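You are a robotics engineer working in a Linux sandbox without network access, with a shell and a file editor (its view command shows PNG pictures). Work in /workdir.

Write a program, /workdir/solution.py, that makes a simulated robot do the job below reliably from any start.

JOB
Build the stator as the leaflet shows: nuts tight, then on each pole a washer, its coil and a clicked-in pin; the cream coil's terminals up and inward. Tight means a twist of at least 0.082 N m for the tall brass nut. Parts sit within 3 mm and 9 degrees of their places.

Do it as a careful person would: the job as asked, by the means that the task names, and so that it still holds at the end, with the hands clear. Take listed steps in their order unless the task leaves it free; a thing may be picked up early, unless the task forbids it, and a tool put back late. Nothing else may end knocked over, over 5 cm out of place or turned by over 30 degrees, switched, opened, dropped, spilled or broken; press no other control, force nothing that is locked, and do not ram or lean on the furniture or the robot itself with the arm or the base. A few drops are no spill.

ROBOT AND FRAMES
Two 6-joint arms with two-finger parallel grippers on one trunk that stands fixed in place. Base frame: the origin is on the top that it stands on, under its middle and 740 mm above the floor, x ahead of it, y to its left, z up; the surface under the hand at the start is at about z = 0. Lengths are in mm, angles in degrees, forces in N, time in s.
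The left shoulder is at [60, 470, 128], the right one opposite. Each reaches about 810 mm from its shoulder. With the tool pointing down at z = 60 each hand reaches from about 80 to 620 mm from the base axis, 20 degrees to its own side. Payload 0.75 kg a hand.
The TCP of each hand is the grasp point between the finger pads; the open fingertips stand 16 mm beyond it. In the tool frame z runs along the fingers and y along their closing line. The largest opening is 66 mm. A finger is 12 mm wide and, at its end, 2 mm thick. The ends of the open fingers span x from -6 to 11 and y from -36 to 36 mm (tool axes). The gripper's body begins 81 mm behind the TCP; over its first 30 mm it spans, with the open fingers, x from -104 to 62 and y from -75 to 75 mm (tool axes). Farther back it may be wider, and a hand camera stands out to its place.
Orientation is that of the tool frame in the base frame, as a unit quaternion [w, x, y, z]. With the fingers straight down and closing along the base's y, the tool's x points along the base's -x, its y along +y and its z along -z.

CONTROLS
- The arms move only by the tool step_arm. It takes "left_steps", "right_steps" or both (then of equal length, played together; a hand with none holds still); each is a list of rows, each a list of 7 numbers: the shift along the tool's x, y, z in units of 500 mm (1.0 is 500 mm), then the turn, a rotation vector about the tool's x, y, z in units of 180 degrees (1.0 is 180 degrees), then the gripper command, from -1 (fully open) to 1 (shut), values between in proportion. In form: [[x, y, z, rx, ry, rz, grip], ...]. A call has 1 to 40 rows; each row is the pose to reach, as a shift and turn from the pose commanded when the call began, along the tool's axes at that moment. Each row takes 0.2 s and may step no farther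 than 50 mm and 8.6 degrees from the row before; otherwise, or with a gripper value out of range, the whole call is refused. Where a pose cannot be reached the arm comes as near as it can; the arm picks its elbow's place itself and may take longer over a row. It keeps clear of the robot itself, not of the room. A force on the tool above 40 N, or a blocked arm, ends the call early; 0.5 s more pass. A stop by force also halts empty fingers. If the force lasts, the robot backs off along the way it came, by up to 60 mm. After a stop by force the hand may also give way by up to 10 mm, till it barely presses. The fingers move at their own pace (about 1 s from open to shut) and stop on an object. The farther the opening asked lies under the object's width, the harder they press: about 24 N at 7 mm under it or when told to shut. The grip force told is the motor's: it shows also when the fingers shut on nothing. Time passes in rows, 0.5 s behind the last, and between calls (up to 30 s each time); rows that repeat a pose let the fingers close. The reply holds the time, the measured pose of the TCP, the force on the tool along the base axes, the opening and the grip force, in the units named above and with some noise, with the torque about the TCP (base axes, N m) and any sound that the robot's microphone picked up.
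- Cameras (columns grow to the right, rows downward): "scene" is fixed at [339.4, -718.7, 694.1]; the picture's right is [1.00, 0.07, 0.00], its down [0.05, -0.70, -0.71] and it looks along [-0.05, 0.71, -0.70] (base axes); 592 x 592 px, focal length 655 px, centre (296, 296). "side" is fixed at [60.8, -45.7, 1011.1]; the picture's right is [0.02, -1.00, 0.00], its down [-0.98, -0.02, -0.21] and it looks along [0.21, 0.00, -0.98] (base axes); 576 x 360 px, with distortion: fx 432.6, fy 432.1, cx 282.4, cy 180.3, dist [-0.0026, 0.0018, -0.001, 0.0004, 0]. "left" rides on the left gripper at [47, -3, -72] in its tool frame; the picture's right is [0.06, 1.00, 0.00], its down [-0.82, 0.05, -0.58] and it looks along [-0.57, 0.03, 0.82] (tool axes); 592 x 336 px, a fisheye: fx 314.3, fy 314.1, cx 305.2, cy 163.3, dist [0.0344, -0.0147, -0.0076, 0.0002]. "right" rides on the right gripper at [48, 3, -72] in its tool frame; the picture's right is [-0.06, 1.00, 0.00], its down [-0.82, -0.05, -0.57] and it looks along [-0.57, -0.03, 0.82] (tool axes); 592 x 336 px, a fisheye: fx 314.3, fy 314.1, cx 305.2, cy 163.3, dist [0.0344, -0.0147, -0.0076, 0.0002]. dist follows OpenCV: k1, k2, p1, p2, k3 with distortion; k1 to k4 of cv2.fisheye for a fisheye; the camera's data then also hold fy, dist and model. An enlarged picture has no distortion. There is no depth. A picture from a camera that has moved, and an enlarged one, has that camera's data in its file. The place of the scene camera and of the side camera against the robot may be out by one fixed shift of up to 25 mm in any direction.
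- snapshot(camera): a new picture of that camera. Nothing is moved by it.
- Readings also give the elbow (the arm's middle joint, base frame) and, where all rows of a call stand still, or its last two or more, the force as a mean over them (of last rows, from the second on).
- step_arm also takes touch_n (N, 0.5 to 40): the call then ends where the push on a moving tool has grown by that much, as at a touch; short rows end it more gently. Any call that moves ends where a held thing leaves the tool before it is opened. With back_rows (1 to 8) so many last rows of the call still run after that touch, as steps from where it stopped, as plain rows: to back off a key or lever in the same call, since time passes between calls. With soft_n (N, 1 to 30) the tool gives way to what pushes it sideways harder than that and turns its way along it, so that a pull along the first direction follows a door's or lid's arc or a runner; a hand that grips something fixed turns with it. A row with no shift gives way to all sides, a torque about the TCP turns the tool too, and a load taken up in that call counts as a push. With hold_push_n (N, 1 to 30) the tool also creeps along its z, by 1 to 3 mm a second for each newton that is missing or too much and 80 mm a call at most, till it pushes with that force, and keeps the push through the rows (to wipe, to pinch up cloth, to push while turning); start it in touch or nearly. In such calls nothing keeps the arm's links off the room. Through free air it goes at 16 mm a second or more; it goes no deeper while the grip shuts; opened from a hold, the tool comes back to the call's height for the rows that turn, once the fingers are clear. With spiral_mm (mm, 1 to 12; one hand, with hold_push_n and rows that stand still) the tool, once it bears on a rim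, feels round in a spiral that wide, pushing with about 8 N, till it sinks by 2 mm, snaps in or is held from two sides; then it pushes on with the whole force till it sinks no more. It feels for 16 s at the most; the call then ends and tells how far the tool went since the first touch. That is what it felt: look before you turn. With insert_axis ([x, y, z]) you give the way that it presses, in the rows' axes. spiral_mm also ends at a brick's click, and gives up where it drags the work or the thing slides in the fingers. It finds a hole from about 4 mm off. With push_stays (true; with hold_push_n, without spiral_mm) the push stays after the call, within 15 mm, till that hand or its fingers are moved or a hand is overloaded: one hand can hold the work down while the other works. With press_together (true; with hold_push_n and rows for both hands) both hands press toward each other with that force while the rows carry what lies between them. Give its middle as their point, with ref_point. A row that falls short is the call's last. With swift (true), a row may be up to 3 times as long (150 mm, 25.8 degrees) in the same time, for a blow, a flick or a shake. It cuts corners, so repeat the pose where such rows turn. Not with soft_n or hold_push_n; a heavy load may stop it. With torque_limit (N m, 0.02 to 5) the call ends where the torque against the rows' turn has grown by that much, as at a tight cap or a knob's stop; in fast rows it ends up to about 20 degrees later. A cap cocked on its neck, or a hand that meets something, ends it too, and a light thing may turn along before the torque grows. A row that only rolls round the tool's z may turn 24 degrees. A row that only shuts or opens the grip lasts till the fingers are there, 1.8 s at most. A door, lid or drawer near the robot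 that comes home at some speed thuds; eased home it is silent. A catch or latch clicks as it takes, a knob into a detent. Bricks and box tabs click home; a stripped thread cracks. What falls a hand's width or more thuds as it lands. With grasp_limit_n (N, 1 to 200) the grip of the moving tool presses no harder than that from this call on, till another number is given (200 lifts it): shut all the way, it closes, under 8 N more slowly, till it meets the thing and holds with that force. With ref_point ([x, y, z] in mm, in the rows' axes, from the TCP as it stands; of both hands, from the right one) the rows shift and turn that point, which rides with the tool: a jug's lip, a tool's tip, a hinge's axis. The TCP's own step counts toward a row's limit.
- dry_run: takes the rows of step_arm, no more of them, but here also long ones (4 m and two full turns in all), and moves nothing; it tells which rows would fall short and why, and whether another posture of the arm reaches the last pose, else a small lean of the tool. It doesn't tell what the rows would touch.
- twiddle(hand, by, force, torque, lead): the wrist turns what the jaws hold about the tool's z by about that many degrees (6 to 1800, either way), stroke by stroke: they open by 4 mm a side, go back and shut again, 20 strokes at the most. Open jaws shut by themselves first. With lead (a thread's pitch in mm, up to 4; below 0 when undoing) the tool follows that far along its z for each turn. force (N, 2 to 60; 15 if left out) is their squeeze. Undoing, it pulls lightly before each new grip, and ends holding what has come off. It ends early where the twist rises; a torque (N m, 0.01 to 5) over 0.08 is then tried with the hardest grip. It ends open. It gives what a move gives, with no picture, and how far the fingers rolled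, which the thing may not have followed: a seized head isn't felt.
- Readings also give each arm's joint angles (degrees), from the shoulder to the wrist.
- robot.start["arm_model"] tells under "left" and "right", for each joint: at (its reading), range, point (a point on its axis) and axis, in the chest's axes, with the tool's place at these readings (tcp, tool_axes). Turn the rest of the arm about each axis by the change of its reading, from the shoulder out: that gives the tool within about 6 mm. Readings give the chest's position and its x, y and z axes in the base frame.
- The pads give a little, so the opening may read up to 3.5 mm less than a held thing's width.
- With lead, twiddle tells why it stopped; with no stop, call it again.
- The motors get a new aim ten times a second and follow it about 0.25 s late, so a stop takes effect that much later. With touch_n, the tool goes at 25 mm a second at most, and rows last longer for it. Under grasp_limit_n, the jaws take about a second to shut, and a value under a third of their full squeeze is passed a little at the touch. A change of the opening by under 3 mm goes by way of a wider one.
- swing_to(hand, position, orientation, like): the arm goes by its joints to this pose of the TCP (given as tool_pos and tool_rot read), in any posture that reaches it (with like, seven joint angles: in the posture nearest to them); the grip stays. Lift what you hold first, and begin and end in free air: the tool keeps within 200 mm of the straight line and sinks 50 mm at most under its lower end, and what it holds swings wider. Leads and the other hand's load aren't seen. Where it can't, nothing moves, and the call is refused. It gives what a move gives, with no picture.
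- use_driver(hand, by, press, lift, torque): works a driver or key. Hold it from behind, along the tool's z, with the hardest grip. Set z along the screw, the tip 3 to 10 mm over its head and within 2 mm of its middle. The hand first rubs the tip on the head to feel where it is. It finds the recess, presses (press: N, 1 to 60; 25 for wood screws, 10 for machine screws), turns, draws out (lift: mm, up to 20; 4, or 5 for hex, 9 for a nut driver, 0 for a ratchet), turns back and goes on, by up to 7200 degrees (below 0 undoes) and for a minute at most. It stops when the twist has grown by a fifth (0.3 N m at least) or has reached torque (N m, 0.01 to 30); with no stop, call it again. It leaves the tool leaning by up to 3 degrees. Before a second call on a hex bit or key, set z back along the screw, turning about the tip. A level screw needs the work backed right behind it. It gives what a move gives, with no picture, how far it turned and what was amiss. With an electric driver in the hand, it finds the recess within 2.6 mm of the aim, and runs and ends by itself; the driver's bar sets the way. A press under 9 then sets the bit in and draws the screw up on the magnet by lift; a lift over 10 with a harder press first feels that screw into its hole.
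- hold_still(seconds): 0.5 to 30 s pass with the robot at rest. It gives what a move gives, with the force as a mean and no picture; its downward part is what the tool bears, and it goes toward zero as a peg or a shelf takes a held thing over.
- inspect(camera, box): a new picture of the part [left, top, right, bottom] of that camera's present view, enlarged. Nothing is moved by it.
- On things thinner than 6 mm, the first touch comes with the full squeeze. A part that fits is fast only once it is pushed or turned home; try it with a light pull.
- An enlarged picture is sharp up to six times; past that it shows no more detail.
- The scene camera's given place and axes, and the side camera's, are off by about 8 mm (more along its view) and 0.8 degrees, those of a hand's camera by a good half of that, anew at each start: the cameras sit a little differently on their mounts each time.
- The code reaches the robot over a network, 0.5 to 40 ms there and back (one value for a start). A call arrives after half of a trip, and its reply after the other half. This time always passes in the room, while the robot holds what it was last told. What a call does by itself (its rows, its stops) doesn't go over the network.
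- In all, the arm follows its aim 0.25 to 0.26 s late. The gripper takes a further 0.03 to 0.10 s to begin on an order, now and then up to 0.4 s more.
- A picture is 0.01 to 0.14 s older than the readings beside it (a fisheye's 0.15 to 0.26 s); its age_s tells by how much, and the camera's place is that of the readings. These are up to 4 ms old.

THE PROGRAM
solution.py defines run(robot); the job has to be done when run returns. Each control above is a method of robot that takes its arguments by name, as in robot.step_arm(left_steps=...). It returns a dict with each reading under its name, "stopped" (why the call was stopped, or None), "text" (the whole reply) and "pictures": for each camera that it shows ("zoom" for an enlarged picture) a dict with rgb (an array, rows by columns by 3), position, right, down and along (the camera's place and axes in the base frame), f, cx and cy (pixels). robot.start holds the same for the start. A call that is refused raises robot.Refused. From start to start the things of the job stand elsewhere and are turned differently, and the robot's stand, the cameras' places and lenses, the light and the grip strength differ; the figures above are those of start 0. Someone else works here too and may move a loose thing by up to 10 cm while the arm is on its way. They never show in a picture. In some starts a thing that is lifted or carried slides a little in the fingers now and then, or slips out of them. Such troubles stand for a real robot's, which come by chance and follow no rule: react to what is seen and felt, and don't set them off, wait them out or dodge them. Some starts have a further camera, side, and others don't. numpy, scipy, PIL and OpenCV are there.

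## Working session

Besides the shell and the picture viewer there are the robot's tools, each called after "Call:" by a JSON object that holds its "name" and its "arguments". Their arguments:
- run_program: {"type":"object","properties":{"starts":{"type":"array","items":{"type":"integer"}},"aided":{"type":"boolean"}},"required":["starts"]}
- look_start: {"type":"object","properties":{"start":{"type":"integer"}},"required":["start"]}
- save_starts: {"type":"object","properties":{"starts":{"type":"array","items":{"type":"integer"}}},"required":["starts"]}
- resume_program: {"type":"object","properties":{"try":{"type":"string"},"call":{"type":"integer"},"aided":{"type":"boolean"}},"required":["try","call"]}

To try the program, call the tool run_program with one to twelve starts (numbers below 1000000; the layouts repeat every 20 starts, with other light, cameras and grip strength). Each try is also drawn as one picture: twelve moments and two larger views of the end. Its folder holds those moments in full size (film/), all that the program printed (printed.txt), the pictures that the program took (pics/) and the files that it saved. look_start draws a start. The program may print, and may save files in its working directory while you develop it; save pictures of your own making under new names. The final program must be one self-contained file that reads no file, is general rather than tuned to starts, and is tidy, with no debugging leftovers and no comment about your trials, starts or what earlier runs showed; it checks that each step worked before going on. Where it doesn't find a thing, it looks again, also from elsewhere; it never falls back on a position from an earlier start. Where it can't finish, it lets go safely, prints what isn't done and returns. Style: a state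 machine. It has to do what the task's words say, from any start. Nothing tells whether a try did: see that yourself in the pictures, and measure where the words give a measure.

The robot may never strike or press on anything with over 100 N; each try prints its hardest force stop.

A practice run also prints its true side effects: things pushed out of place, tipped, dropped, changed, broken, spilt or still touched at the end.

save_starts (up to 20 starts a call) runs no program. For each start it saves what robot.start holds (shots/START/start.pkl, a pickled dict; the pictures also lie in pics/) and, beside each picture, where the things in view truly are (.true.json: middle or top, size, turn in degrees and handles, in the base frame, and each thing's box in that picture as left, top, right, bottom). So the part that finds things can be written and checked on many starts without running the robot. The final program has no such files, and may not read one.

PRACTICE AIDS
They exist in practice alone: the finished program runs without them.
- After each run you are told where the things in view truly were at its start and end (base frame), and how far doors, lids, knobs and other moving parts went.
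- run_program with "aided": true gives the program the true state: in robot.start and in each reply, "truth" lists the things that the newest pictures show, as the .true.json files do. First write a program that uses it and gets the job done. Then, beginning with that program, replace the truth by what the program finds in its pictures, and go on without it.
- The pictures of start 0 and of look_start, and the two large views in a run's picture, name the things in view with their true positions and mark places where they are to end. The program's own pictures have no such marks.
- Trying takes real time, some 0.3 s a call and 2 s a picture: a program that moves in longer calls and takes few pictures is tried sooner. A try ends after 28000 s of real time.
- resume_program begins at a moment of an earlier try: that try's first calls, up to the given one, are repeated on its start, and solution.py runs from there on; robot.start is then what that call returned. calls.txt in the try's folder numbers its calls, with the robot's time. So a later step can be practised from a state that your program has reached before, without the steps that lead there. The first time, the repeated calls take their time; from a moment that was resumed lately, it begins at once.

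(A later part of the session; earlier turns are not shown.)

```bash
cd /workdir; cat src/d_link.py src/e_parts.py src/f_arm.py
```

```text
# ---------------------------------------------------------------------------------------------
# An arm's links. Joint values are 6-vectors in degrees; all functions also take stacks of them.
# ---------------------------------------------------------------------------------------------

JOINTS = [0, 1, 3, 4, 5, 6]


def hinge(axis, angles):
    c, s = np.cos(angles * RAD), np.sin(angles * RAD)
    i, j = (axis + 1) % 3, (axis + 2) % 3
    out = np.zeros(np.shape(angles) + (3, 3))
    out[..., axis, axis] = 1
    out[..., i, i], out[..., i, j], out[..., j, i], out[..., j, j] = c, -s, s, c
    return out


class Links:
    """Waist, shoulder, elbow and a wrist whose three axes meet; the left arm mirrors the right."""

    def __init__(self, start, side):
        model = start["arm_model"][side]
        points = np.array(model["point"])[JOINTS]
        upper = points[2] - points[1]
        self.sign = np.sign(model["axis"][0][2])
        self.limits = np.array(model["range"])[JOINTS]
        self.shoulder = points[1] + start["chest position"]
        self.upper, self.fore, self.hand = norm(upper), norm(points[4] - points[2]), norm(model["tcp"] - points[4])
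        self.crook = wrap(np.arctan2(upper @ np.cross(model["axis"][1], UP), upper[2]) / RAD - model["at"][1])

    def chain(self, q):
        """The joints' axes and places, and the tool's pose."""
        q = np.moveaxis(np.asarray(q, float), -1, 0)
        waist = hinge(2, self.sign * q[0])
        fore = waist @ hinge(1, q[1] + q[2])
        bent = fore @ hinge(2, self.sign * q[3]) @ hinge(1, q[4])
        elbow = self.shoulder + self.upper * (waist @ hinge(1, q[1] + self.crook))[..., 2]
        wrist = elbow + self.fore * fore[..., 2]
        pose = np.zeros(q.shape[1:] + (4, 4))
        pose[..., :3, :3] = bent @ hinge(2, self.sign * q[5])
        pose[..., :3, 3] = wrist + self.hand * bent[..., 2]
        pose[..., 3, 3] = 1
        axes = [self.sign * waist[..., 2], waist[..., 1], waist[..., 1],
                self.sign * fore[..., 2], bent[..., 1], self.sign * bent[..., 2]]
        places = [self.shoulder + 0 * elbow] * 2 + [elbow] + [wrist] * 3
        return np.stack(axes, -2), np.stack(places, -2), pose

    def tool(self, q):
        return self.chain(q)[2]

    def jacobian(self, q):
        """The tool's shift and turn, along the base's axes, for a degree of each joint."""
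        axes, places, pose = self.chain(q)
        return np.vstack([np.cross(axes, pose[:3, 3] - places).T * RAD, axes.T])

    def solve(self, pose):
        """Joint values for a pose, elbow up, and by how many mm it lies within the arm's stretch."""
        reach = pose[..., :3, 3] - self.hand * pose[..., :3, 2] - self.shoulder
        waist, span = np.arctan2(reach[..., 1], reach[..., 0]) / RAD, norm(reach)
        bend = np.arccos(np.clip((span ** 2 - self.upper ** 2 - self.fore ** 2) / (2 * self.upper * self.fore), -1, 1))
        lift = np.arctan2(norm(reach[..., :2]), reach[..., 2])
        lift = (lift - np.arctan2(self.fore * np.sin(bend), self.upper + self.fore * np.cos(bend))) / RAD
        rest = hinge(1, -lift - bend / RAD) @ hinge(2, -waist) @ pose[..., :3, :3]
        q = [self.sign * waist, lift - self.crook, bend / RAD + self.crook,
             self.sign * np.arctan2(rest[..., 1, 2], rest[..., 0, 2]) / RAD,
             np.arccos(np.clip(rest[..., 2, 2], -1, 1)) / RAD,
             self.sign * np.arctan2(rest[..., 2, 1], -rest[..., 2, 0]) / RAD]
        return np.stack(q, -1), self.upper + self.fore - span

    def slack(self, q):
        """Degrees from the nearest joint limit."""
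        return np.minimum(q - self.limits[:, 0], self.limits[:, 1] - q).min(-1)

    def read(self, reply, side):
        """The joint readings, sharpened by the tool's pose, which is told more finely."""
        q = np.array(reply[side + "_joint angles"])[JOINTS]
        rot = Rotation.from_quat(np.roll(reply[side + "_tool_rot"], -1))
        pose = self.tool(q)
        miss = np.r_[reply[side + "_tool_pos"] - pose[:3, 3],
                     (rot * Rotation.from_matrix(pose[:3, :3].T)).as_rotvec() / RAD]
        weight = np.repeat([10.0, 20.0], 3)
        slope = self.jacobian(q) * weight[:, None]
        return q + np.linalg.solve(slope.T @ slope + np.eye(6) / 0.03 ** 2, slope.T @ (miss * weight))


# ---------------------------------------------------------------------------------------------
# The kit. The fixture's frame lies on the table under the hub, with the SOURCE mark towards -x.
# ---------------------------------------------------------------------------------------------

PLATE_Z, BOSS_Z, CORE_Z, HUB_Z, STUD_Z, DOWEL_Z = 25.2, 41.2, 54.0, 54.6, 62.7, 33.2
POLE_Z = CORE_Z - 6
POLE_ROOT, POLE_TIP, PIN_RADIUS, STUD_RADIUS, DOWEL_RADIUS = 28.0, 62.0, 55.44, 21.5, 62.2
POLES, STUDS = (180, 108, -108, 36, -36), (72, -72)
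WASHER_T, COIL_T, PIN_HEAD, PIN_SHANK = 1.6, 19.0, 10.65, 11.35
SIDEWAYS = turn(x=90) @ turn(y=90)


def fixture_shape():
    shape = Shape(1.5)
    shape.loft(circle(72.3, n=120), [(PLATE_Z - 3.45, 0), (PLATE_Z, 0)], creases=[0, 1])
    for angle in (72, 144, -72, -144):
        shape.mark(spun(oblong(2.84, 8.28, 2.83, 6) + [63.13, 0], angle), PLATE_Z, 1)
    shape.loft(circle(25.93, n=64), [(PLATE_Z, 0), (BOSS_Z, 0)], creases=[None, 1])
    shape.loft(circle(12.63, n=48), [(BOSS_Z, 0), (HUB_Z - 1.9, 0), (HUB_Z, 1.58)], creases=[None, 0, 1])
    shape.mark(circle(8.93, n=48), HUB_Z, 0)
    for sign in (1, -1):
        stud, dowel = turn(z=sign * STUDS[0]) @ shift(STUD_RADIUS), shift(DOWEL_RADIUS, 14 * sign)
        shape.loft(circle(2.5, n=24), [(BOSS_Z, 0), (STUD_Z - 1, 0), (STUD_Z, 1)], stud, creases=[None, 0, 1])
        shape.loft(circle(2, n=24), [(PLATE_Z, 0), (DOWEL_Z - 1, 0), (DOWEL_Z, 1)], dowel, creases=[1, 0, 1])
        shape.solid(circle(2.5), BOSS_Z, STUD_Z, stud)
        shape.solid(circle(2), PLATE_Z, DOWEL_Z, dowel)
    shape.loft(oblong(60.1, 82), [(0, 0), (4.8, 0), (5.8, 1)], creases=[0, 0, 0], sides=False)
    shape.solid(circle(72.3, n=120), PLATE_Z - 3.45, PLATE_Z)
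    shape.solid(circle(25.9), PLATE_Z, BOSS_Z)
    shape.solid(circle(12.6), BOSS_Z, HUB_Z - 1)
    shape.solid(oblong(60.1, 82), 0, 5.8)
    return shape


def core_shape():
    """The white dot lies towards -x."""
    shape = Shape(1.2)
    pole = np.array([[POLE_ROOT, -9.55], [POLE_TIP - 1.6, -9.55], [POLE_TIP, -7.95], [POLE_TIP, 7.95],
                     [POLE_TIP - 1.6, 9.55], [POLE_ROOT, 9.55], [POLE_ROOT, POLE_ROOT * np.tan(36 * RAD)]])
    outline = np.vstack([spun(pole, 180 + 72 * k) for k in range(5)])
    shape.loft(outline, [(-6, 0), (6, 0)])
    shape.loft(circle(12.86, n=48), [(-6, 0), (6, 0)], hole=True)
    for face in (EYE, turn(x=180)):
        for angle in POLES:
            shape.mark(spun(circle(2.1, PIN_RADIUS, n=24), angle), 6, 1, face)
        for angle in STUDS:
            shape.mark(spun(circle(2.77, STUD_RADIUS, n=24), angle), 6, 1, face)
    shape.mark(circle(3.45, -STUD_RADIUS, n=24), 6, -1)
    shape.solid(outline, -6, 6, holes=[circle(12.86)])
    return shape


def nut_shape():
    """Two of its flats look along x."""
    shape = Shape(0.5)
    outline = spun(circle(6 / np.cos(30 * RAD), n=6), 30)
    shape.loft(outline, [(-6, 0), (6, 0)])
    for face in (EYE, turn(x=180)):
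        shape.mark(circle(2.8), 6, 1, face)
    shape.solid(outline, -6, 6)
    return shape


def washer_shape():
    """Its opening looks along x, as a coil's does."""
    shape = Shape(0.8)
    outline, bore, half = oblong(17.55, 13.45, 4.24, 6), oblong(10.54, 6.9), WASHER_T / 2
    shape.loft(outline, [(-half, 0.5), (-0.3, 0), (0.3, 0), (half, 0.5)], SIDEWAYS, creases=[0] * 4, sides=False)
    shape.loft(bore, [(-half, 0), (half, 0)], SIDEWAYS, creases=[0, 0], hole=True, sides=False)
    shape.solid(outline, -half, half, SIDEWAYS, [bore])
    return shape


def coil_shape(flange, winding, bulge, terminals):
    """Terminals sit on a tab that stands up from the flange at -x."""
    shape = Shape(0.8)
    half, inner, bore = COIL_T / 2, COIL_T / 2 - 1.35, oblong(10.45, 6.92)
    for tab, side in ((False, SIDEWAYS), (terminals, turn(z=180) @ SIDEWAYS)):
        outline = oblong(*flange, 5.75, 6)
        if tab:
            outline = np.insert(outline, 7, [[11.6, 14.45], [8, 21.55], [-8, 21.55], [-11.6, 14.45]], axis=0)
        shape.loft(outline, [(inner, 0.4), (inner + 0.4, 0), (half - 0.4, 0), (half, 0.4)], side,
                   creases=[0] * 4, sides=False)
        shape.mark(bore, half, 0, side)
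        shape.solid(outline, inner, half, side, [bore])
    levels = [(inner * x, bulge * abs(x) ** 2.5) for x in (-1, -0.8, -0.45, 0, 0.45, 0.8, 1)]
    shape.loft(oblong(*winding, 7.5, 6), levels, SIDEWAYS, creases=[1, 0, 0, 0, 0, 0, 1])
    shape.solid(oblong(*np.subtract(winding, 0.3 * bulge), 7.5, 6), -inner, inner, SIDEWAYS, [bore])
    return shape


def pin_shape():
    """Its origin is where head and shank meet."""
    shape = Shape(0.4)
    shape.loft(circle(6, n=48), [(0, 0), (PIN_HEAD - 1, 0), (PIN_HEAD, 1)])
    shape.loft(circle(2.1), [(-PIN_SHANK, 0.87), (1.35 - PIN_SHANK, 0), (0, 0)], creases=[0, 0, None])
    shape.solid(circle(6), 0, PIN_HEAD - 0.7)
    shape.solid(circle(2.1), 1 - PIN_SHANK, 0)
    return shape


def pickup_shape():
    """Its origin is under its foot, which is long in y."""
    shape = Shape(0.7)
    foot, body = oblong(6.55, 19, 4.1, 2), oblong(6.45, 8.95, 1.5, 3)
    shape.loft(foot, [(0, 0), (3, 0)], sides=False)
    for sign in (1, -1):
        shape.mark(circle(2.3, 0, 14 * sign), 3, 1)
    shape.loft(body, [(3, 0), (25.7, 0), (26.6, 0.38), (27, 1.27)], creases=[1, 0, 0, 0])
    for side in (EYE, turn(z=180)):
        shape.mark(circle(2.86, 0, 19.7), 6.65, -1, side @ SIDEWAYS)
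    shape.solid(foot, 0, 3)
    shape.solid(body, 3, 26.6)
    return shape


# ---------------------------------------------------------------------------------------------
# One arm: moves that allow for its soft, sticky joints, and pictures from its hand.
# ---------------------------------------------------------------------------------------------

STIFFNESS = np.array([2.6, 4.6, 4.2, 1.55, 2.2, 0.15])  # N m for a degree
DROOP = np.array([0, 0.18, 0.09, 0.5, 0.55, 0])  # degrees for a N m of the arm's own weight
FRICTION = np.array([0.15, 1.1, 0.45, 0.2, 0.22, 0.22])  # degrees that an order leads a moving joint
RIPPLE = np.array([0.09, 0.15, 0.25, 0.17, 0.2, 0.17])  # degrees by which that lead varies
HEAVY = np.array([0, 1, 1, 0, 0, 0])  # joints that creep on under a lead
JOINT_SETS = np.array(list(itertools.product((0, 1), repeat=6)), float)
ROW_UNITS = np.repeat([500.0, 180.0], 3)
FINGER_X, FINGER_Z, OPEN = 3.0, 15.0, 66.0
PAD = np.array([2.5, 0.0, 10.0])


def finger_corners(width, back=-60.0):
    """Corners of both fingers in the tool's frame, from their tips back to z = back."""
    tip = np.array([[-2, 0, FINGER_Z], [8, 0, FINGER_Z], [8, 1.6, FINGER_Z], [-2, 1.6, FINGER_Z]])
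    slope = np.array([[-0.37, 0.1, -1], [0.2, 0.1, -1], [0.2, 0.44, -1], [-0.37, 0.44, -1]])
    corners = np.vstack([tip, tip + slope * (FINGER_Z - back)]) + [0, width / 2, 0]
    return corners, corners * [1, -1, 1]


class Arm:
    def __init__(self, robot, side):
        self.robot, self.side, self.links = robot, side, Links(robot.start, side)
        self.note(robot.start)
        self.lens = View(robot.start["pictures"][side])
        self.told_mount = inv(self.links.tool(self.q)) @ self.lens.pose
        self.offset, self.mount = np.zeros(6), self.told_mount
        self.order, self.in_step, self.opening = self.q.copy(), False, OPEN
        self.weight, self.balance, self.leads = 0.0, PAD, np.array([-FRICTION, FRICTION])

    def note(self, reply):
        self.q = self.links.read(reply, self.side)
        self.width = reply[self.side + "_grip_width"]
        self.force, self.moment = np.array(reply[self.side + "_force"]), np.array(reply[self.side + "_moment"])
        self.stopped, self.text = reply["stopped"], reply["text"]

    def pose(self, q=None):
        return self.links.tool((self.q if q is None else q) + self.offset)

    def solve(self, pose):
        q, spare = self.links.solve(pose)
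        return q - self.offset, spare

    def rest_order(self, q, force=(0, 0, 0)):
        """The order that holds the joints at q in the middle of their friction, pushing with a force."""
        axes, places, pose = self.links.chain(q)
        masses = [((places[1] + places[2]) / 2, 0.8, 2), ((places[2] + places[3]) / 2, 0.75, 3),
                  (carry(pose, (-12, 0, -125)), 0.95, 6)]
        own = sum((axes * np.cross(at - places, UP)).sum(1) * (np.arange(6) < n) * kg for at, kg, n in masses)
        load = np.cross(carry(pose, PAD) - places, force) + np.cross(carry(pose, self.balance) - places, UP * self.weight)
        load = (axes * load).sum(1)
        return q + own * 9.81e-3 * DROOP + load * 1e-3 / STIFFNESS

    def lead(self, way):
        """By how much the orders must lead joints that move this way (-1 to 1; 0 stays)."""
        return self.leads.mean(0) + way * np.diff(self.leads, axis=0)[0] / 2

    def learn_leads(self, way, took):
        for row, sign in zip(self.leads, (-1, 1)):
            row += 0.35 * (took - row) * (way == sign)
            row[:] = np.clip(row, sign * FRICTION - 2.5 * RIPPLE, sign * FRICTION + 2.5 * RIPPLE)

    def play(self, orders, **options):
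        """Sends joint orders, one a row, with more rows put in where a step would be too long."""
        fine = [self.order]
        for order in orders:
            step = gap(self.links.tool(fine[-1]), self.links.tool(order))
            count = int(max(norm(step[:3]) / 46, norm(step[3:]) / 8)) + 1
            if np.array_equal(order[:5], fine[-1][:5]):
                count = int(abs(order[5] - fine[-1][5]) / 23.5) + 1
            fine += list(np.linspace(fine[-1], order, count + 1)[1:])
        poses = self.links.tool(np.array(fine))
        first = 0
        while first < len(fine) - 1:
            rows = []
            for pose in poses[first + 1:first + 41]:
                rows.append(np.r_[gap(poses[first], pose) / ROW_UNITS, 1 - self.opening / (OPEN / 2)].tolist())
                if np.abs(rows[-1][:6]).max() > 0.9 or norm(rows[-1][3:6]) > 0.9:
                    break
            first += len(rows)
            self.note(self.robot.step_arm(**{self.side + "_steps": rows}, **options))
            self.order = fine[first]
            if self.stopped:
                self.lose_step()
                return False
        return True

    def lose_step(self):
        """After a move that the robot ended or made by itself, its standing order is only a guess."""
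        self.order, self.in_step = self.rest_order(self.q), False

    def regain_step(self):
        """In free air: gives the robot an absolute order, on which later rows can build."""
        order = self.rest_order(self.q)
        pose = self.links.tool(order)
        self.note(self.robot.swing_to(
            hand=self.side, position=pose[:3, 3].tolist(), like=np.insert(order, 2, 0).tolist(),
            orientation=np.roll(Rotation.from_matrix(pose[:3, :3]).as_quat(), 1).tolist()))
        self.order, self.in_step = order, True

    def follow(self, path, rest=True, force=(0, 0, 0), **options):
        """Leads the joints along a path of readings, a row for each, and lets them come to rest."""
        path = np.array(path)
        ways = np.tanh(np.diff(path, axis=0, prepend=[self.q]) / 0.03)
        orders = [self.rest_order(q, force) + self.lead(way) for q, way in zip(path, ways)]
        orders += [orders[-1]] * 2
        if rest:
            orders.append(self.rest_order(path[-1]) + self.lead(0.3 * ways[-1]))
        return self.play(orders, **options)

    def line(self, goal, pace=20.0, **options):
        """A straight move of the tool, by `pace` mm a row."""
        start = self.pose()
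        step = gap(start, goal)
        count = int(max(norm(step[:3]) / pace, norm(step[3:]) / min(6, pace / 2))) + 1
        poses = np.array([start @ nudge(step * k / count) for k in range(1, count + 1)])
        return self.follow(self.solve(poses)[0], **options)

    def miss(self, goal, point, slack, axes):
        """How far a point of the tool is off its goal, in units of slack, and its slope by the joints."""
        pose = self.pose()
        slope = self.links.jacobian(self.q + self.offset)
        slope[:3] += np.cross(slope[3:].T, pose[:3, :3] @ point).T * RAD
        miss = np.r_[carry(goal, point) - carry(pose, point), pose[:3, :3] @ gap(pose, goal)[3:]]
        weigh = np.kron(np.eye(2), axes.T) / np.array(slack)[:, None]
        return weigh @ miss, weigh @ slope

    def surest_step(self, miss, slope, caution=1.0):
        """The joint step that closes a miss with as little as may be of the joints' stick and slip."""
        slopes = slope * JOINT_SETS[1:, None]
        normal = slopes.transpose(0, 2, 1) @ slopes + 0.02 * np.eye(6)
        steps = np.linalg.solve(normal, (miss @ slopes)[..., None])[..., 0]
        cost = norm(steps @ slope.T - miss) ** 2 + caution * JOINT_SETS[1:] @ (RIPPLE ** 2 * (slope ** 2).sum(0) + 0.05)
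        return steps[cost.argmin()]

    def inch(self, goal, point, slack, axes=np.eye(3), force=None, caution=1.0, rows=1):
        """A short move towards a goal by few joints: in free air, or pushing on with a force."""
        step = self.surest_step(*self.miss(goal, point, slack, axes), caution)
        way, push = np.sign(step), np.zeros(3) if force is None else force
        orders = [self.rest_order(self.q + step * k / rows, push) + self.lead(way) for k in range(1, rows + 1)]
        orders += orders[-1:]
        if force is not None:
            return self.play(orders)
        if self.play(orders + [orders[-1], orders[-1] - 0.7 * way * FRICTION * HEAVY]):
            self.learn_leads(way, orders[-1] - self.rest_order(self.q))
        return not self.stopped

    def relax(self):
        """Takes the strain off the joints, so that they stay where they are."""
        self.play([self.rest_order(self.q) + self.lead(0)])

    def settle(self, goal, point=PAD, slack=(0.6, 0.6, 0.6, 1, 1, 1), axes=np.eye(3), rounds=12):
        """Inches on until the point lies within slack of its goal; the slack grows a little with each try."""
        for k in range(rounds):
            if np.abs(self.miss(goal, point, slack, axes)[0]).max() < 1 + 0.05 * k:
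                return True
            if not self.inch(goal, point, slack, axes, caution=0.15):
                break
        return False

    def roll(self, angle, pace=23.0, **options):
        """Turns the tool about its own z by the last joint alone."""
        rolls = np.linspace(0, angle, int(abs(angle) / pace) + 2)[1:] * self.links.sign
        return self.play(self.order + rolls[:, None] * np.eye(6)[5], **options)

    def fingers(self, opening, **options):
        self.opening = float(np.clip(opening, 0, OPEN))
        self.play([self.order] * 2, **options)

    def look(self, points=None):
        """A picture from the hand: the whole view, or enlarged on these points of the room."""
        pose = self.pose() @ self.mount
        if points is None:
            picture = self.robot.snapshot(camera=self.side)["pictures"][self.side]
        else:
            pixels = self.lens.project(carry(inv(pose), points))
            side = int(np.clip(np.ptp(pixels, axis=0).max(), 56, self.lens.size.min()))
            corner = np.clip((pixels.min(0) + pixels.max(0) - side) / 2, 0, self.lens.size - side).astype(int)
            box = np.r_[corner, corner + side].tolist()
            picture = self.robot.inspect(camera=self.side, box=box)["pictures"]["zoom"]
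        view = View(picture)
        view.pose, view.q = pose, self.q
        self.mask_fingers(view)
        return view

    def mask_fingers(self, view, margin=0.6):
        mask = np.zeros(view.rgb.shape[:2], np.uint8)
        for corners in finger_corners(self.width):
            rim = np.linspace(corners[:4], corners[4:], 25)
            rim = carry(inv(self.mount), np.linspace(rim, np.roll(rim, 1, 1), 4).reshape(-1, 3))
            pixels = np.clip(view.project(rim[rim[:, 2] > 8]), -20000, 20000)
            cv2.fillConvexPoly(mask, cv2.convexHull(np.round(pixels).astype(np.int32)), 1)
        view.free = cv2.distanceTransform(1 - mask, cv2.DIST_L2, 3) > 1.5 + margin * view.f[0] / 90
```

```bash
cd /workdir; cat src/g_room.py src/h_sight.py src/i_kit.py
```

```text
# ---------------------------------------------------------------------------------------------
# What stands in the way, and moves that keep clear of it.
# ---------------------------------------------------------------------------------------------

class Stuck(Exception):
    """A step cannot go on as planned."""


class Block:
    """A box about a pose, with its upright edges rounded by radius."""

    def __init__(self, pose, half, radius=0.0):
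        self.pose, self.half, self.radius = pose, np.array(half, float), radius

    def moved(self, pose):
        return Block(pose @ self.pose, self.half, self.radius)

    def distance(self, points):
        out = np.abs((points - self.pose[:3, 3]) @ self.pose[:3, :3]) - self.half
        x, y, z = out[..., 0] + self.radius, out[..., 1] + self.radius, out[..., 2]
        flat = np.hypot(np.maximum(x, 0), np.maximum(y, 0)) + np.minimum(np.maximum(x, y), 0) - self.radius
        return np.hypot(np.maximum(flat, 0), np.maximum(z, 0)) + np.minimum(np.maximum(flat, z), 0)

    def corners(self, n=2):
        return carry(self.pose, lattice(*(np.linspace(-h, h, n) for h in self.half)))


def lattice(*axes):
    return np.array(list(itertools.product(*axes)), float)


def post(radius, low, high, x=0.0, y=0.0):
    return Block(shift(x, y, (low + high) / 2), (radius, radius, (high - low) / 2), radius)


TRUNK = [post(51, 0, 58), post(37, 0, 108), Block(shift(0, 0, 100) @ turn(y=-22) @ shift(z=300), (23, 23, 300), 23)]
FIXTURE_BLOCKS = [Block(shift(z=5), (60, 82, 5)), post(72.3, 0, PLATE_Z), post(26, 0, BOSS_Z), post(12.7, 0, HUB_Z)]
FIXTURE_BLOCKS += [post(2.5, 0, STUD_Z, STUD_RADIUS).moved(turn(z=angle)) for angle in STUDS]

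# The hand behind its fingers, as balls: x, y, z in the tool's frame, and radius.
HAND_BALLS = np.vstack([lattice((-14, 14), np.linspace(-63, 63, 7), [-95], [17]),
                        lattice((-90, -68, -46), (-18, 18), (-112, -136), [19]),
                        lattice([0], [0], (-125, -160, -200), [42]),
                        [[52, 0, -80, 13], [32, 0, -88, 10]]])


def finger_points(width):
    points = []
    for corners in finger_corners(width, -70):
        rings = corners[:4] + (corners[4:] - corners[:4]) * np.array([0, 5, 11, 19, 29, 42, 58, 75])[:, None, None] / 85
        points += [rings, (rings[:, ::2] + rings[:, 1::2]) / 2]
    return np.vstack([p.reshape(-1, 3) for p in points])


def clearance(points, blocks, radii=0.0):
    """For each set of points (sets x points x 3), the least distance to any block, up to 60 mm."""
    least = np.full(len(points), 60.0)
    middle = points.mean(1)
    extent = (norm(points - middle[:, None]) + radii).max(1)
    for block in blocks:
        near = np.flatnonzero(block.distance(middle) - extent < least)
        if len(near):
            least[near] = np.minimum(least[near], (block.distance(points[near]) - radii).min(1))
    return least


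def placed(poses, points):
    return points @ poses[:, :3, :3].transpose(0, 2, 1) + poses[:, None, :3, 3]


def body_room(arm, q, blocks):
    """Room left round the hand's body and the forearm, for a stack of joint readings."""
    _, places, poses = arm.links.chain(q + arm.offset)
    forearm = places[:, 2, None] + (places[:, 3] - places[:, 2])[:, None] * np.linspace(0, 0.85, 6)[:, None]
    points = np.concatenate([placed(poses, HAND_BALLS[:, :3]), forearm], 1)
    radii = np.r_[HAND_BALLS[:, 3], np.full(6, 38.0)]
    own_base = post(85, 0, 175, *arm.links.shoulder[:2])
    return np.minimum.reduce([clearance(points, blocks, radii), (points[..., 2] - radii).min(1),
                              clearance(points[:, :len(HAND_BALLS)], [own_base], HAND_BALLS[:, 3])])


def free_room(arm, q, blocks, load=None):
    """Room left round the whole hand, with the points of a load, in free air."""
    points = finger_points(arm.width if load is not None else OPEN)
    points = placed(arm.pose(q), points if load is None else np.vstack([points, load]))
    own_base = post(105, 0, 30, *arm.links.shoulder[:2])
    return np.minimum.reduce([clearance(points, blocks + [own_base]), points[..., 2].min(1), body_room(arm, q, blocks)])


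def reachable(arm, poses, spare=1.0):
    """Joint readings for a stack of poses, and which of them the arm can take."""
    q, left = arm.solve(poses)
    return q, (left > spare) & (arm.links.slack(q) > 3.5) & (q[..., 4] > 12)


def travel(arm, goal, blocks, load=None, gentle=False):
    """Goes by the joints to these readings, over raised stations where the direct way is too close."""
    if not arm.in_step:
        arm.regain_step()
    ends = np.array([arm.q, goal])
    routes = [route for route in detours(arm, ends) if arm.links.slack(np.array(route)).min() > 0]
    start_room, goal_room = free_room(arm, ends, blocks, load)
    best = None
    for route in routes:
        path = np.vstack([eased(arm, a, b, gentle) for a, b in zip(route, route[1:])])
        tips = arm.pose(np.vstack([arm.q, path]))[:, :3, 3]
        gone = np.cumsum(norm(np.diff(tips, axis=0)))
        wanted = np.minimum.reduce([start_room - 4 + 0.1 * gone, goal_room - 4 + 0.1 * (gone[-1] - gone), 0 * gone + 25])
        spare = (free_room(arm, path, blocks, load) - wanted).min()
        if best is None or spare > best[0]:
            best = spare, path
        if spare >= 0:
            break
    if best is None or best[0] < -12:
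        raise Stuck("no free way")
    if not arm.follow(best[1]):
        raise Stuck(f"the {arm.side} arm was stopped on its way")


def detours(arm, ends):
    def raised(q, height):
        pose = arm.pose(q)
        back = unit((arm.links.shoulder - pose[:3, 3]) * [1, 1, 0])
        for pull in (0, 0.3, 0.7, 1.2):
            q, ok = reachable(arm, shift(*height * (UP + pull * back)) @ pose)
            if ok:
                break
        return q if ok else None

    yield list(ends)
    for heights in ((40, 0), (0, 40), (40, 40), (90, 40), (40, 90), (90, 90), (160, 160)):
        stations = [raised(q, height) for q, height in zip(ends, heights) if height]
        if all(q is not None for q in stations):
            yield [ends[0], *stations, ends[1]]
    folded = [np.r_[q[0], 5, 80, 0, 85, q[5]] for q in ends]
    for height in (40, 90):
        stations = [raised(q, height) for q in ends]
        yield [q for q in (ends[0], stations[0], *folded, stations[1], ends[1]) if q is not None]


def eased(arm, a, b, gentle):
    """Rows from a to b that gather and lose speed over two rows each."""
    poses = arm.links.tool(np.linspace(a, b, 13))
    steps = np.abs(np.array([gap(p, n) for p, n in zip(poses, poses[1:])]))
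    count = 12 * max(norm(steps[:, :3]).max() / 42, norm(steps[:, 3:]).max() / 7.6) * (1.6 if gentle else 1)
    count = int(count + 2.5)
    speed = np.minimum(np.minimum(np.arange(count), np.arange(count)[::-1]) + 1, 3)
    return a + (b - a) * (np.cumsum(speed) / speed.sum())[:, None]


def viewpoints(arm, target, distance, blocks, aside=19.0):
    """Joint readings from which the hand camera sees a point, so many degrees aside from the tool's z."""
    sight = np.array([-np.sin(aside * RAD), 0, np.cos(aside * RAD)])
    leans = [EYE] + [turn(z=way) @ turn(y=tilt) @ turn(z=-way) for tilt in (15, 30, 40) for way in range(0, 360, 45)]
    poses = np.array([shift(*target) @ lean @ turn(z=yaw) @ turn(y=180) @ shift(*-(arm.mount[:3, 3] + distance * sight))
                      for lean in leans for yaw in range(0, 360, 30)])
    q, ok = reachable(arm, poses, 4)
    q = q[ok]
    return q[free_room(arm, q, blocks) > 25] if len(q) else q


def effort(arm, q):
    """About how many seconds a move to these readings takes."""
    return np.abs((q - arm.q) / [22, 22, 25, 38, 38, 38]).max(-1)


# ---------------------------------------------------------------------------------------------
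# Locating shapes, and learning from the fixture how the joints and cameras are off.
# ---------------------------------------------------------------------------------------------

def locate(view, shape, guesses, cov, reach=0.0, blockers=()):
    """The best fit near any of these poses in the room; reach: how far sideways it may lie, in mm."""
    back = inv(view.pose)
    blockers = [(other, back @ place) for other, place in blockers]
    starts = [(back @ guess, 0) for guess in guesses]
    if reach:
        starts = sorted((slide(view, shape, pose, reach, blockers) for pose, _ in starts), key=lambda s: -s[1])[:3]
    best = Fit(starts[0][0])
    for pose, _ in starts:
        fit = refine(view, shape, search(view, shape, pose, cov, blockers), cov, blockers, prior=pose)
        best = fit if fit.quality > best.quality else best
    best.pose = view.pose @ best.pose
    return best


class Calibration:
    """For each arm six joint offsets and its camera's move on the mount; then the fixture's x, y and yaw."""

    def __init__(self, arms, guess):
        self.arms, self.sightings = arms, []
        self.prior = np.r_[np.zeros(24), guess, 0]
        self.width = np.r_[np.tile([1.2, 0.6, 0.6, 3.5, 2.5, 3.5, 5, 5, 5, 0.5, 0.5, 0.5], 2), 80, 80, 6]
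        self.values, self.cov = self.prior.copy(), np.diag(self.width ** 2)

    def fixture(self, values=None):
        x, y, yaw = (self.values if values is None else values)[24:]
        return shift(x, y) @ turn(z=yaw)

    def expected(self, values, arm, q):
        """The fixture as the camera should see it at these readings."""
        own = values[12 * self.arms.index(arm):][:12]
        return inv(arm.links.tool(q + own[:6]) @ arm.told_mount @ nudge(own[6:])) @ self.fixture(values)

    def slope(self, arm, q):
        pose, slope = self.expected(self.values, arm, q), np.zeros((6, 27))
        for k in [*range(12 * self.arms.index(arm), 12 * self.arms.index(arm) + 12), 24, 25, 26]:
            slope[:, k] = gap(pose, self.expected(self.values + 1e-3 * np.eye(27)[k], arm, q)) / 1e-3
        return slope

    def doubt(self, arm, q):
        slope = self.slope(arm, q)
        return slope @ self.cov @ slope.T + spread(0.3, 0.2)

    def add(self, arm, view, fit):
        noise = np.linalg.inv(fit.info + 1e-4 * np.eye(6)) + spread(0.25, 0.18)
        self.sightings.append((arm, view.q, inv(view.pose) @ fit.pose, np.linalg.inv(noise)))
        for k in range(4):
            normal, pull = np.diag(self.width ** -2.0), (self.prior - self.values) / self.width ** 2
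            for seer, q, pose, weight in self.sightings:
                miss, slope = gap(self.expected(self.values, seer, q), pose), self.slope(seer, q)
                weight = weight / (1 + miss @ weight @ miss / 30 * (k > 1))
                normal, pull = normal + slope.T @ weight @ slope, pull + slope.T @ weight @ miss
            self.cov = np.linalg.inv(normal)
            self.values = self.values + self.cov @ pull
        for seer, own in zip(self.arms, self.values[:24].reshape(2, 12)):
            seer.offset, seer.mount = own[:6], seer.told_mount @ nudge(own[6:])

    def sight(self, arm, shape):
        """Takes a picture of the fixture and learns from it; tells whether it was found."""
        fixture, doubt = self.fixture(), self.doubt(arm, arm.q)
        loose = np.sqrt(np.diag(doubt))
        view = arm.look(fixture[:3, 3] + lattice(*[(-95 - 2 * loose[0], 95 + 2 * loose[0])] * 2, [20]))
        if loose[:3].max() > 2.5:
            yaws = np.arange(-2, 3) * 0.9 * loose[5] if loose[5] > 2 else [0]
            cov = spread(3, (loose[3], loose[4], 2)) + spread((0, 0, min(loose[:3].max(), 10)), 0, inv(fixture) @ view.pose)
            fit = locate(view, shape, [fixture @ turn(z=yaw) for yaw in yaws], cov, min(3 * loose[:3].max(), 170))
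        else:
            fit = locate(view, shape, [fixture], 3 * doubt + spread(0.5, 0.3))
        if fit.quality > 0.6:
            self.add(arm, view, fit)
        return fit.quality > 0.6, view


# ---------------------------------------------------------------------------------------------
# The kinds of part, how each can be held, and the steps of the leaflet.
# ---------------------------------------------------------------------------------------------

class Kind:
    """grips: rows of the point between the pads (x, y, z), the closing line's turn from y, and the width."""

    def __init__(self, name, shape, blocks, height, grips, turns=1, flips=False, weight=0.0, pad=PAD):
        self.name, self.shape, self.blocks, self.height, self.weight = name, shape, blocks, height, weight
        self.twins = np.array([turn(z=360 * k / turns) @ turn(x=180 * flip)
                               for flip in range(1 + flips) for k in range(turns)])
        self.corners = np.vstack([block.corners() for block in blocks])
        rows = [(grip, side, tilt) for grip in grips for side in (0, 180) for tilt in TILTS]
        self.grips = np.array([shift(*grip[:3]) @ turn(z=grip[3] + side) @ turn(y=180 + tilt) @ shift(*-np.array(pad))
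                               for grip, side, tilt in rows])
        self.widths = np.array([grip[4] for grip, _, _ in rows])
        self.tilts = np.array([tilt for _, _, tilt in rows])


class Part:
    def __init__(self, kind, pose):
        self.kind, self.pose, self.fitted = kind, pose, False

    def blocks(self):
        return [block.moved(self.pose) for block in self.kind.blocks]


def coil_kind(name, flange, winding, bulge, height, terminals=False):
    blocks = [Block(EYE, (COIL_T / 2, 18.6, height))] + [Block(shift(-10, 0, 17), (2, 10, 4.5))] * terminals
    return Kind(name, coil_shape(flange, winding, bulge, terminals), blocks, height, [(0, 0, 2, 0, 37.5)],
                turns=2 - terminals, flips=not terminals)


TILTS = np.arange(-60, 61, 7.5)
CORE = Kind("core", core_shape(),
            [post(31, -6, 6)] + [Block(turn(z=a) @ shift(45), (17, 9.55, 6)) for a in POLES], 6.0,
            [(*carry(turn(z=a), (37, 0, 0.7)), a, 19.1) for a in POLES], weight=5.2)
NUT = Kind("nut", nut_shape(), [post(6.9, -6, 6)], 6.0, [(0, 0, 2, 90, 12.0)], turns=6, flips=True, pad=(0, 0, 10))
WASHER = Kind("washer", washer_shape(), [Block(EYE, (WASHER_T / 2, 17.5, 13.3))], 18.5, [(0, 0, 3, 0, 35.0)],
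              turns=2, flips=True)
CREAM = coil_kind("cream coil", (18.0, 14.4), (18.6, 14.6), 0.9, 14.45, terminals=True)
COPPER = coil_kind("copper coil", (18.5, 14.8), (17.95, 14.2), 0.0, 14.95)
GREEN = coil_kind("green coil", (18.45, 14.7), (18.6, 15.15), 1.25, 15.1)
PIN = Kind("pin", pin_shape(), [post(6, 0, PIN_HEAD), post(2, -PIN_SHANK, 0)], PIN_SHANK, [(0, 0, 9, 0, 12.0)], turns=24)
PICKUP = Kind("pickup", pickup_shape(), [Block(shift(z=1.25), (6.5, 19, 1.25)), Block(shift(z=13.5), (6.2, 8.8, 13.5))],
              0.0, [(0, 0, 21, 0, 17.6), (0, 0, 21, 90, 12.4)], turns=2)
```

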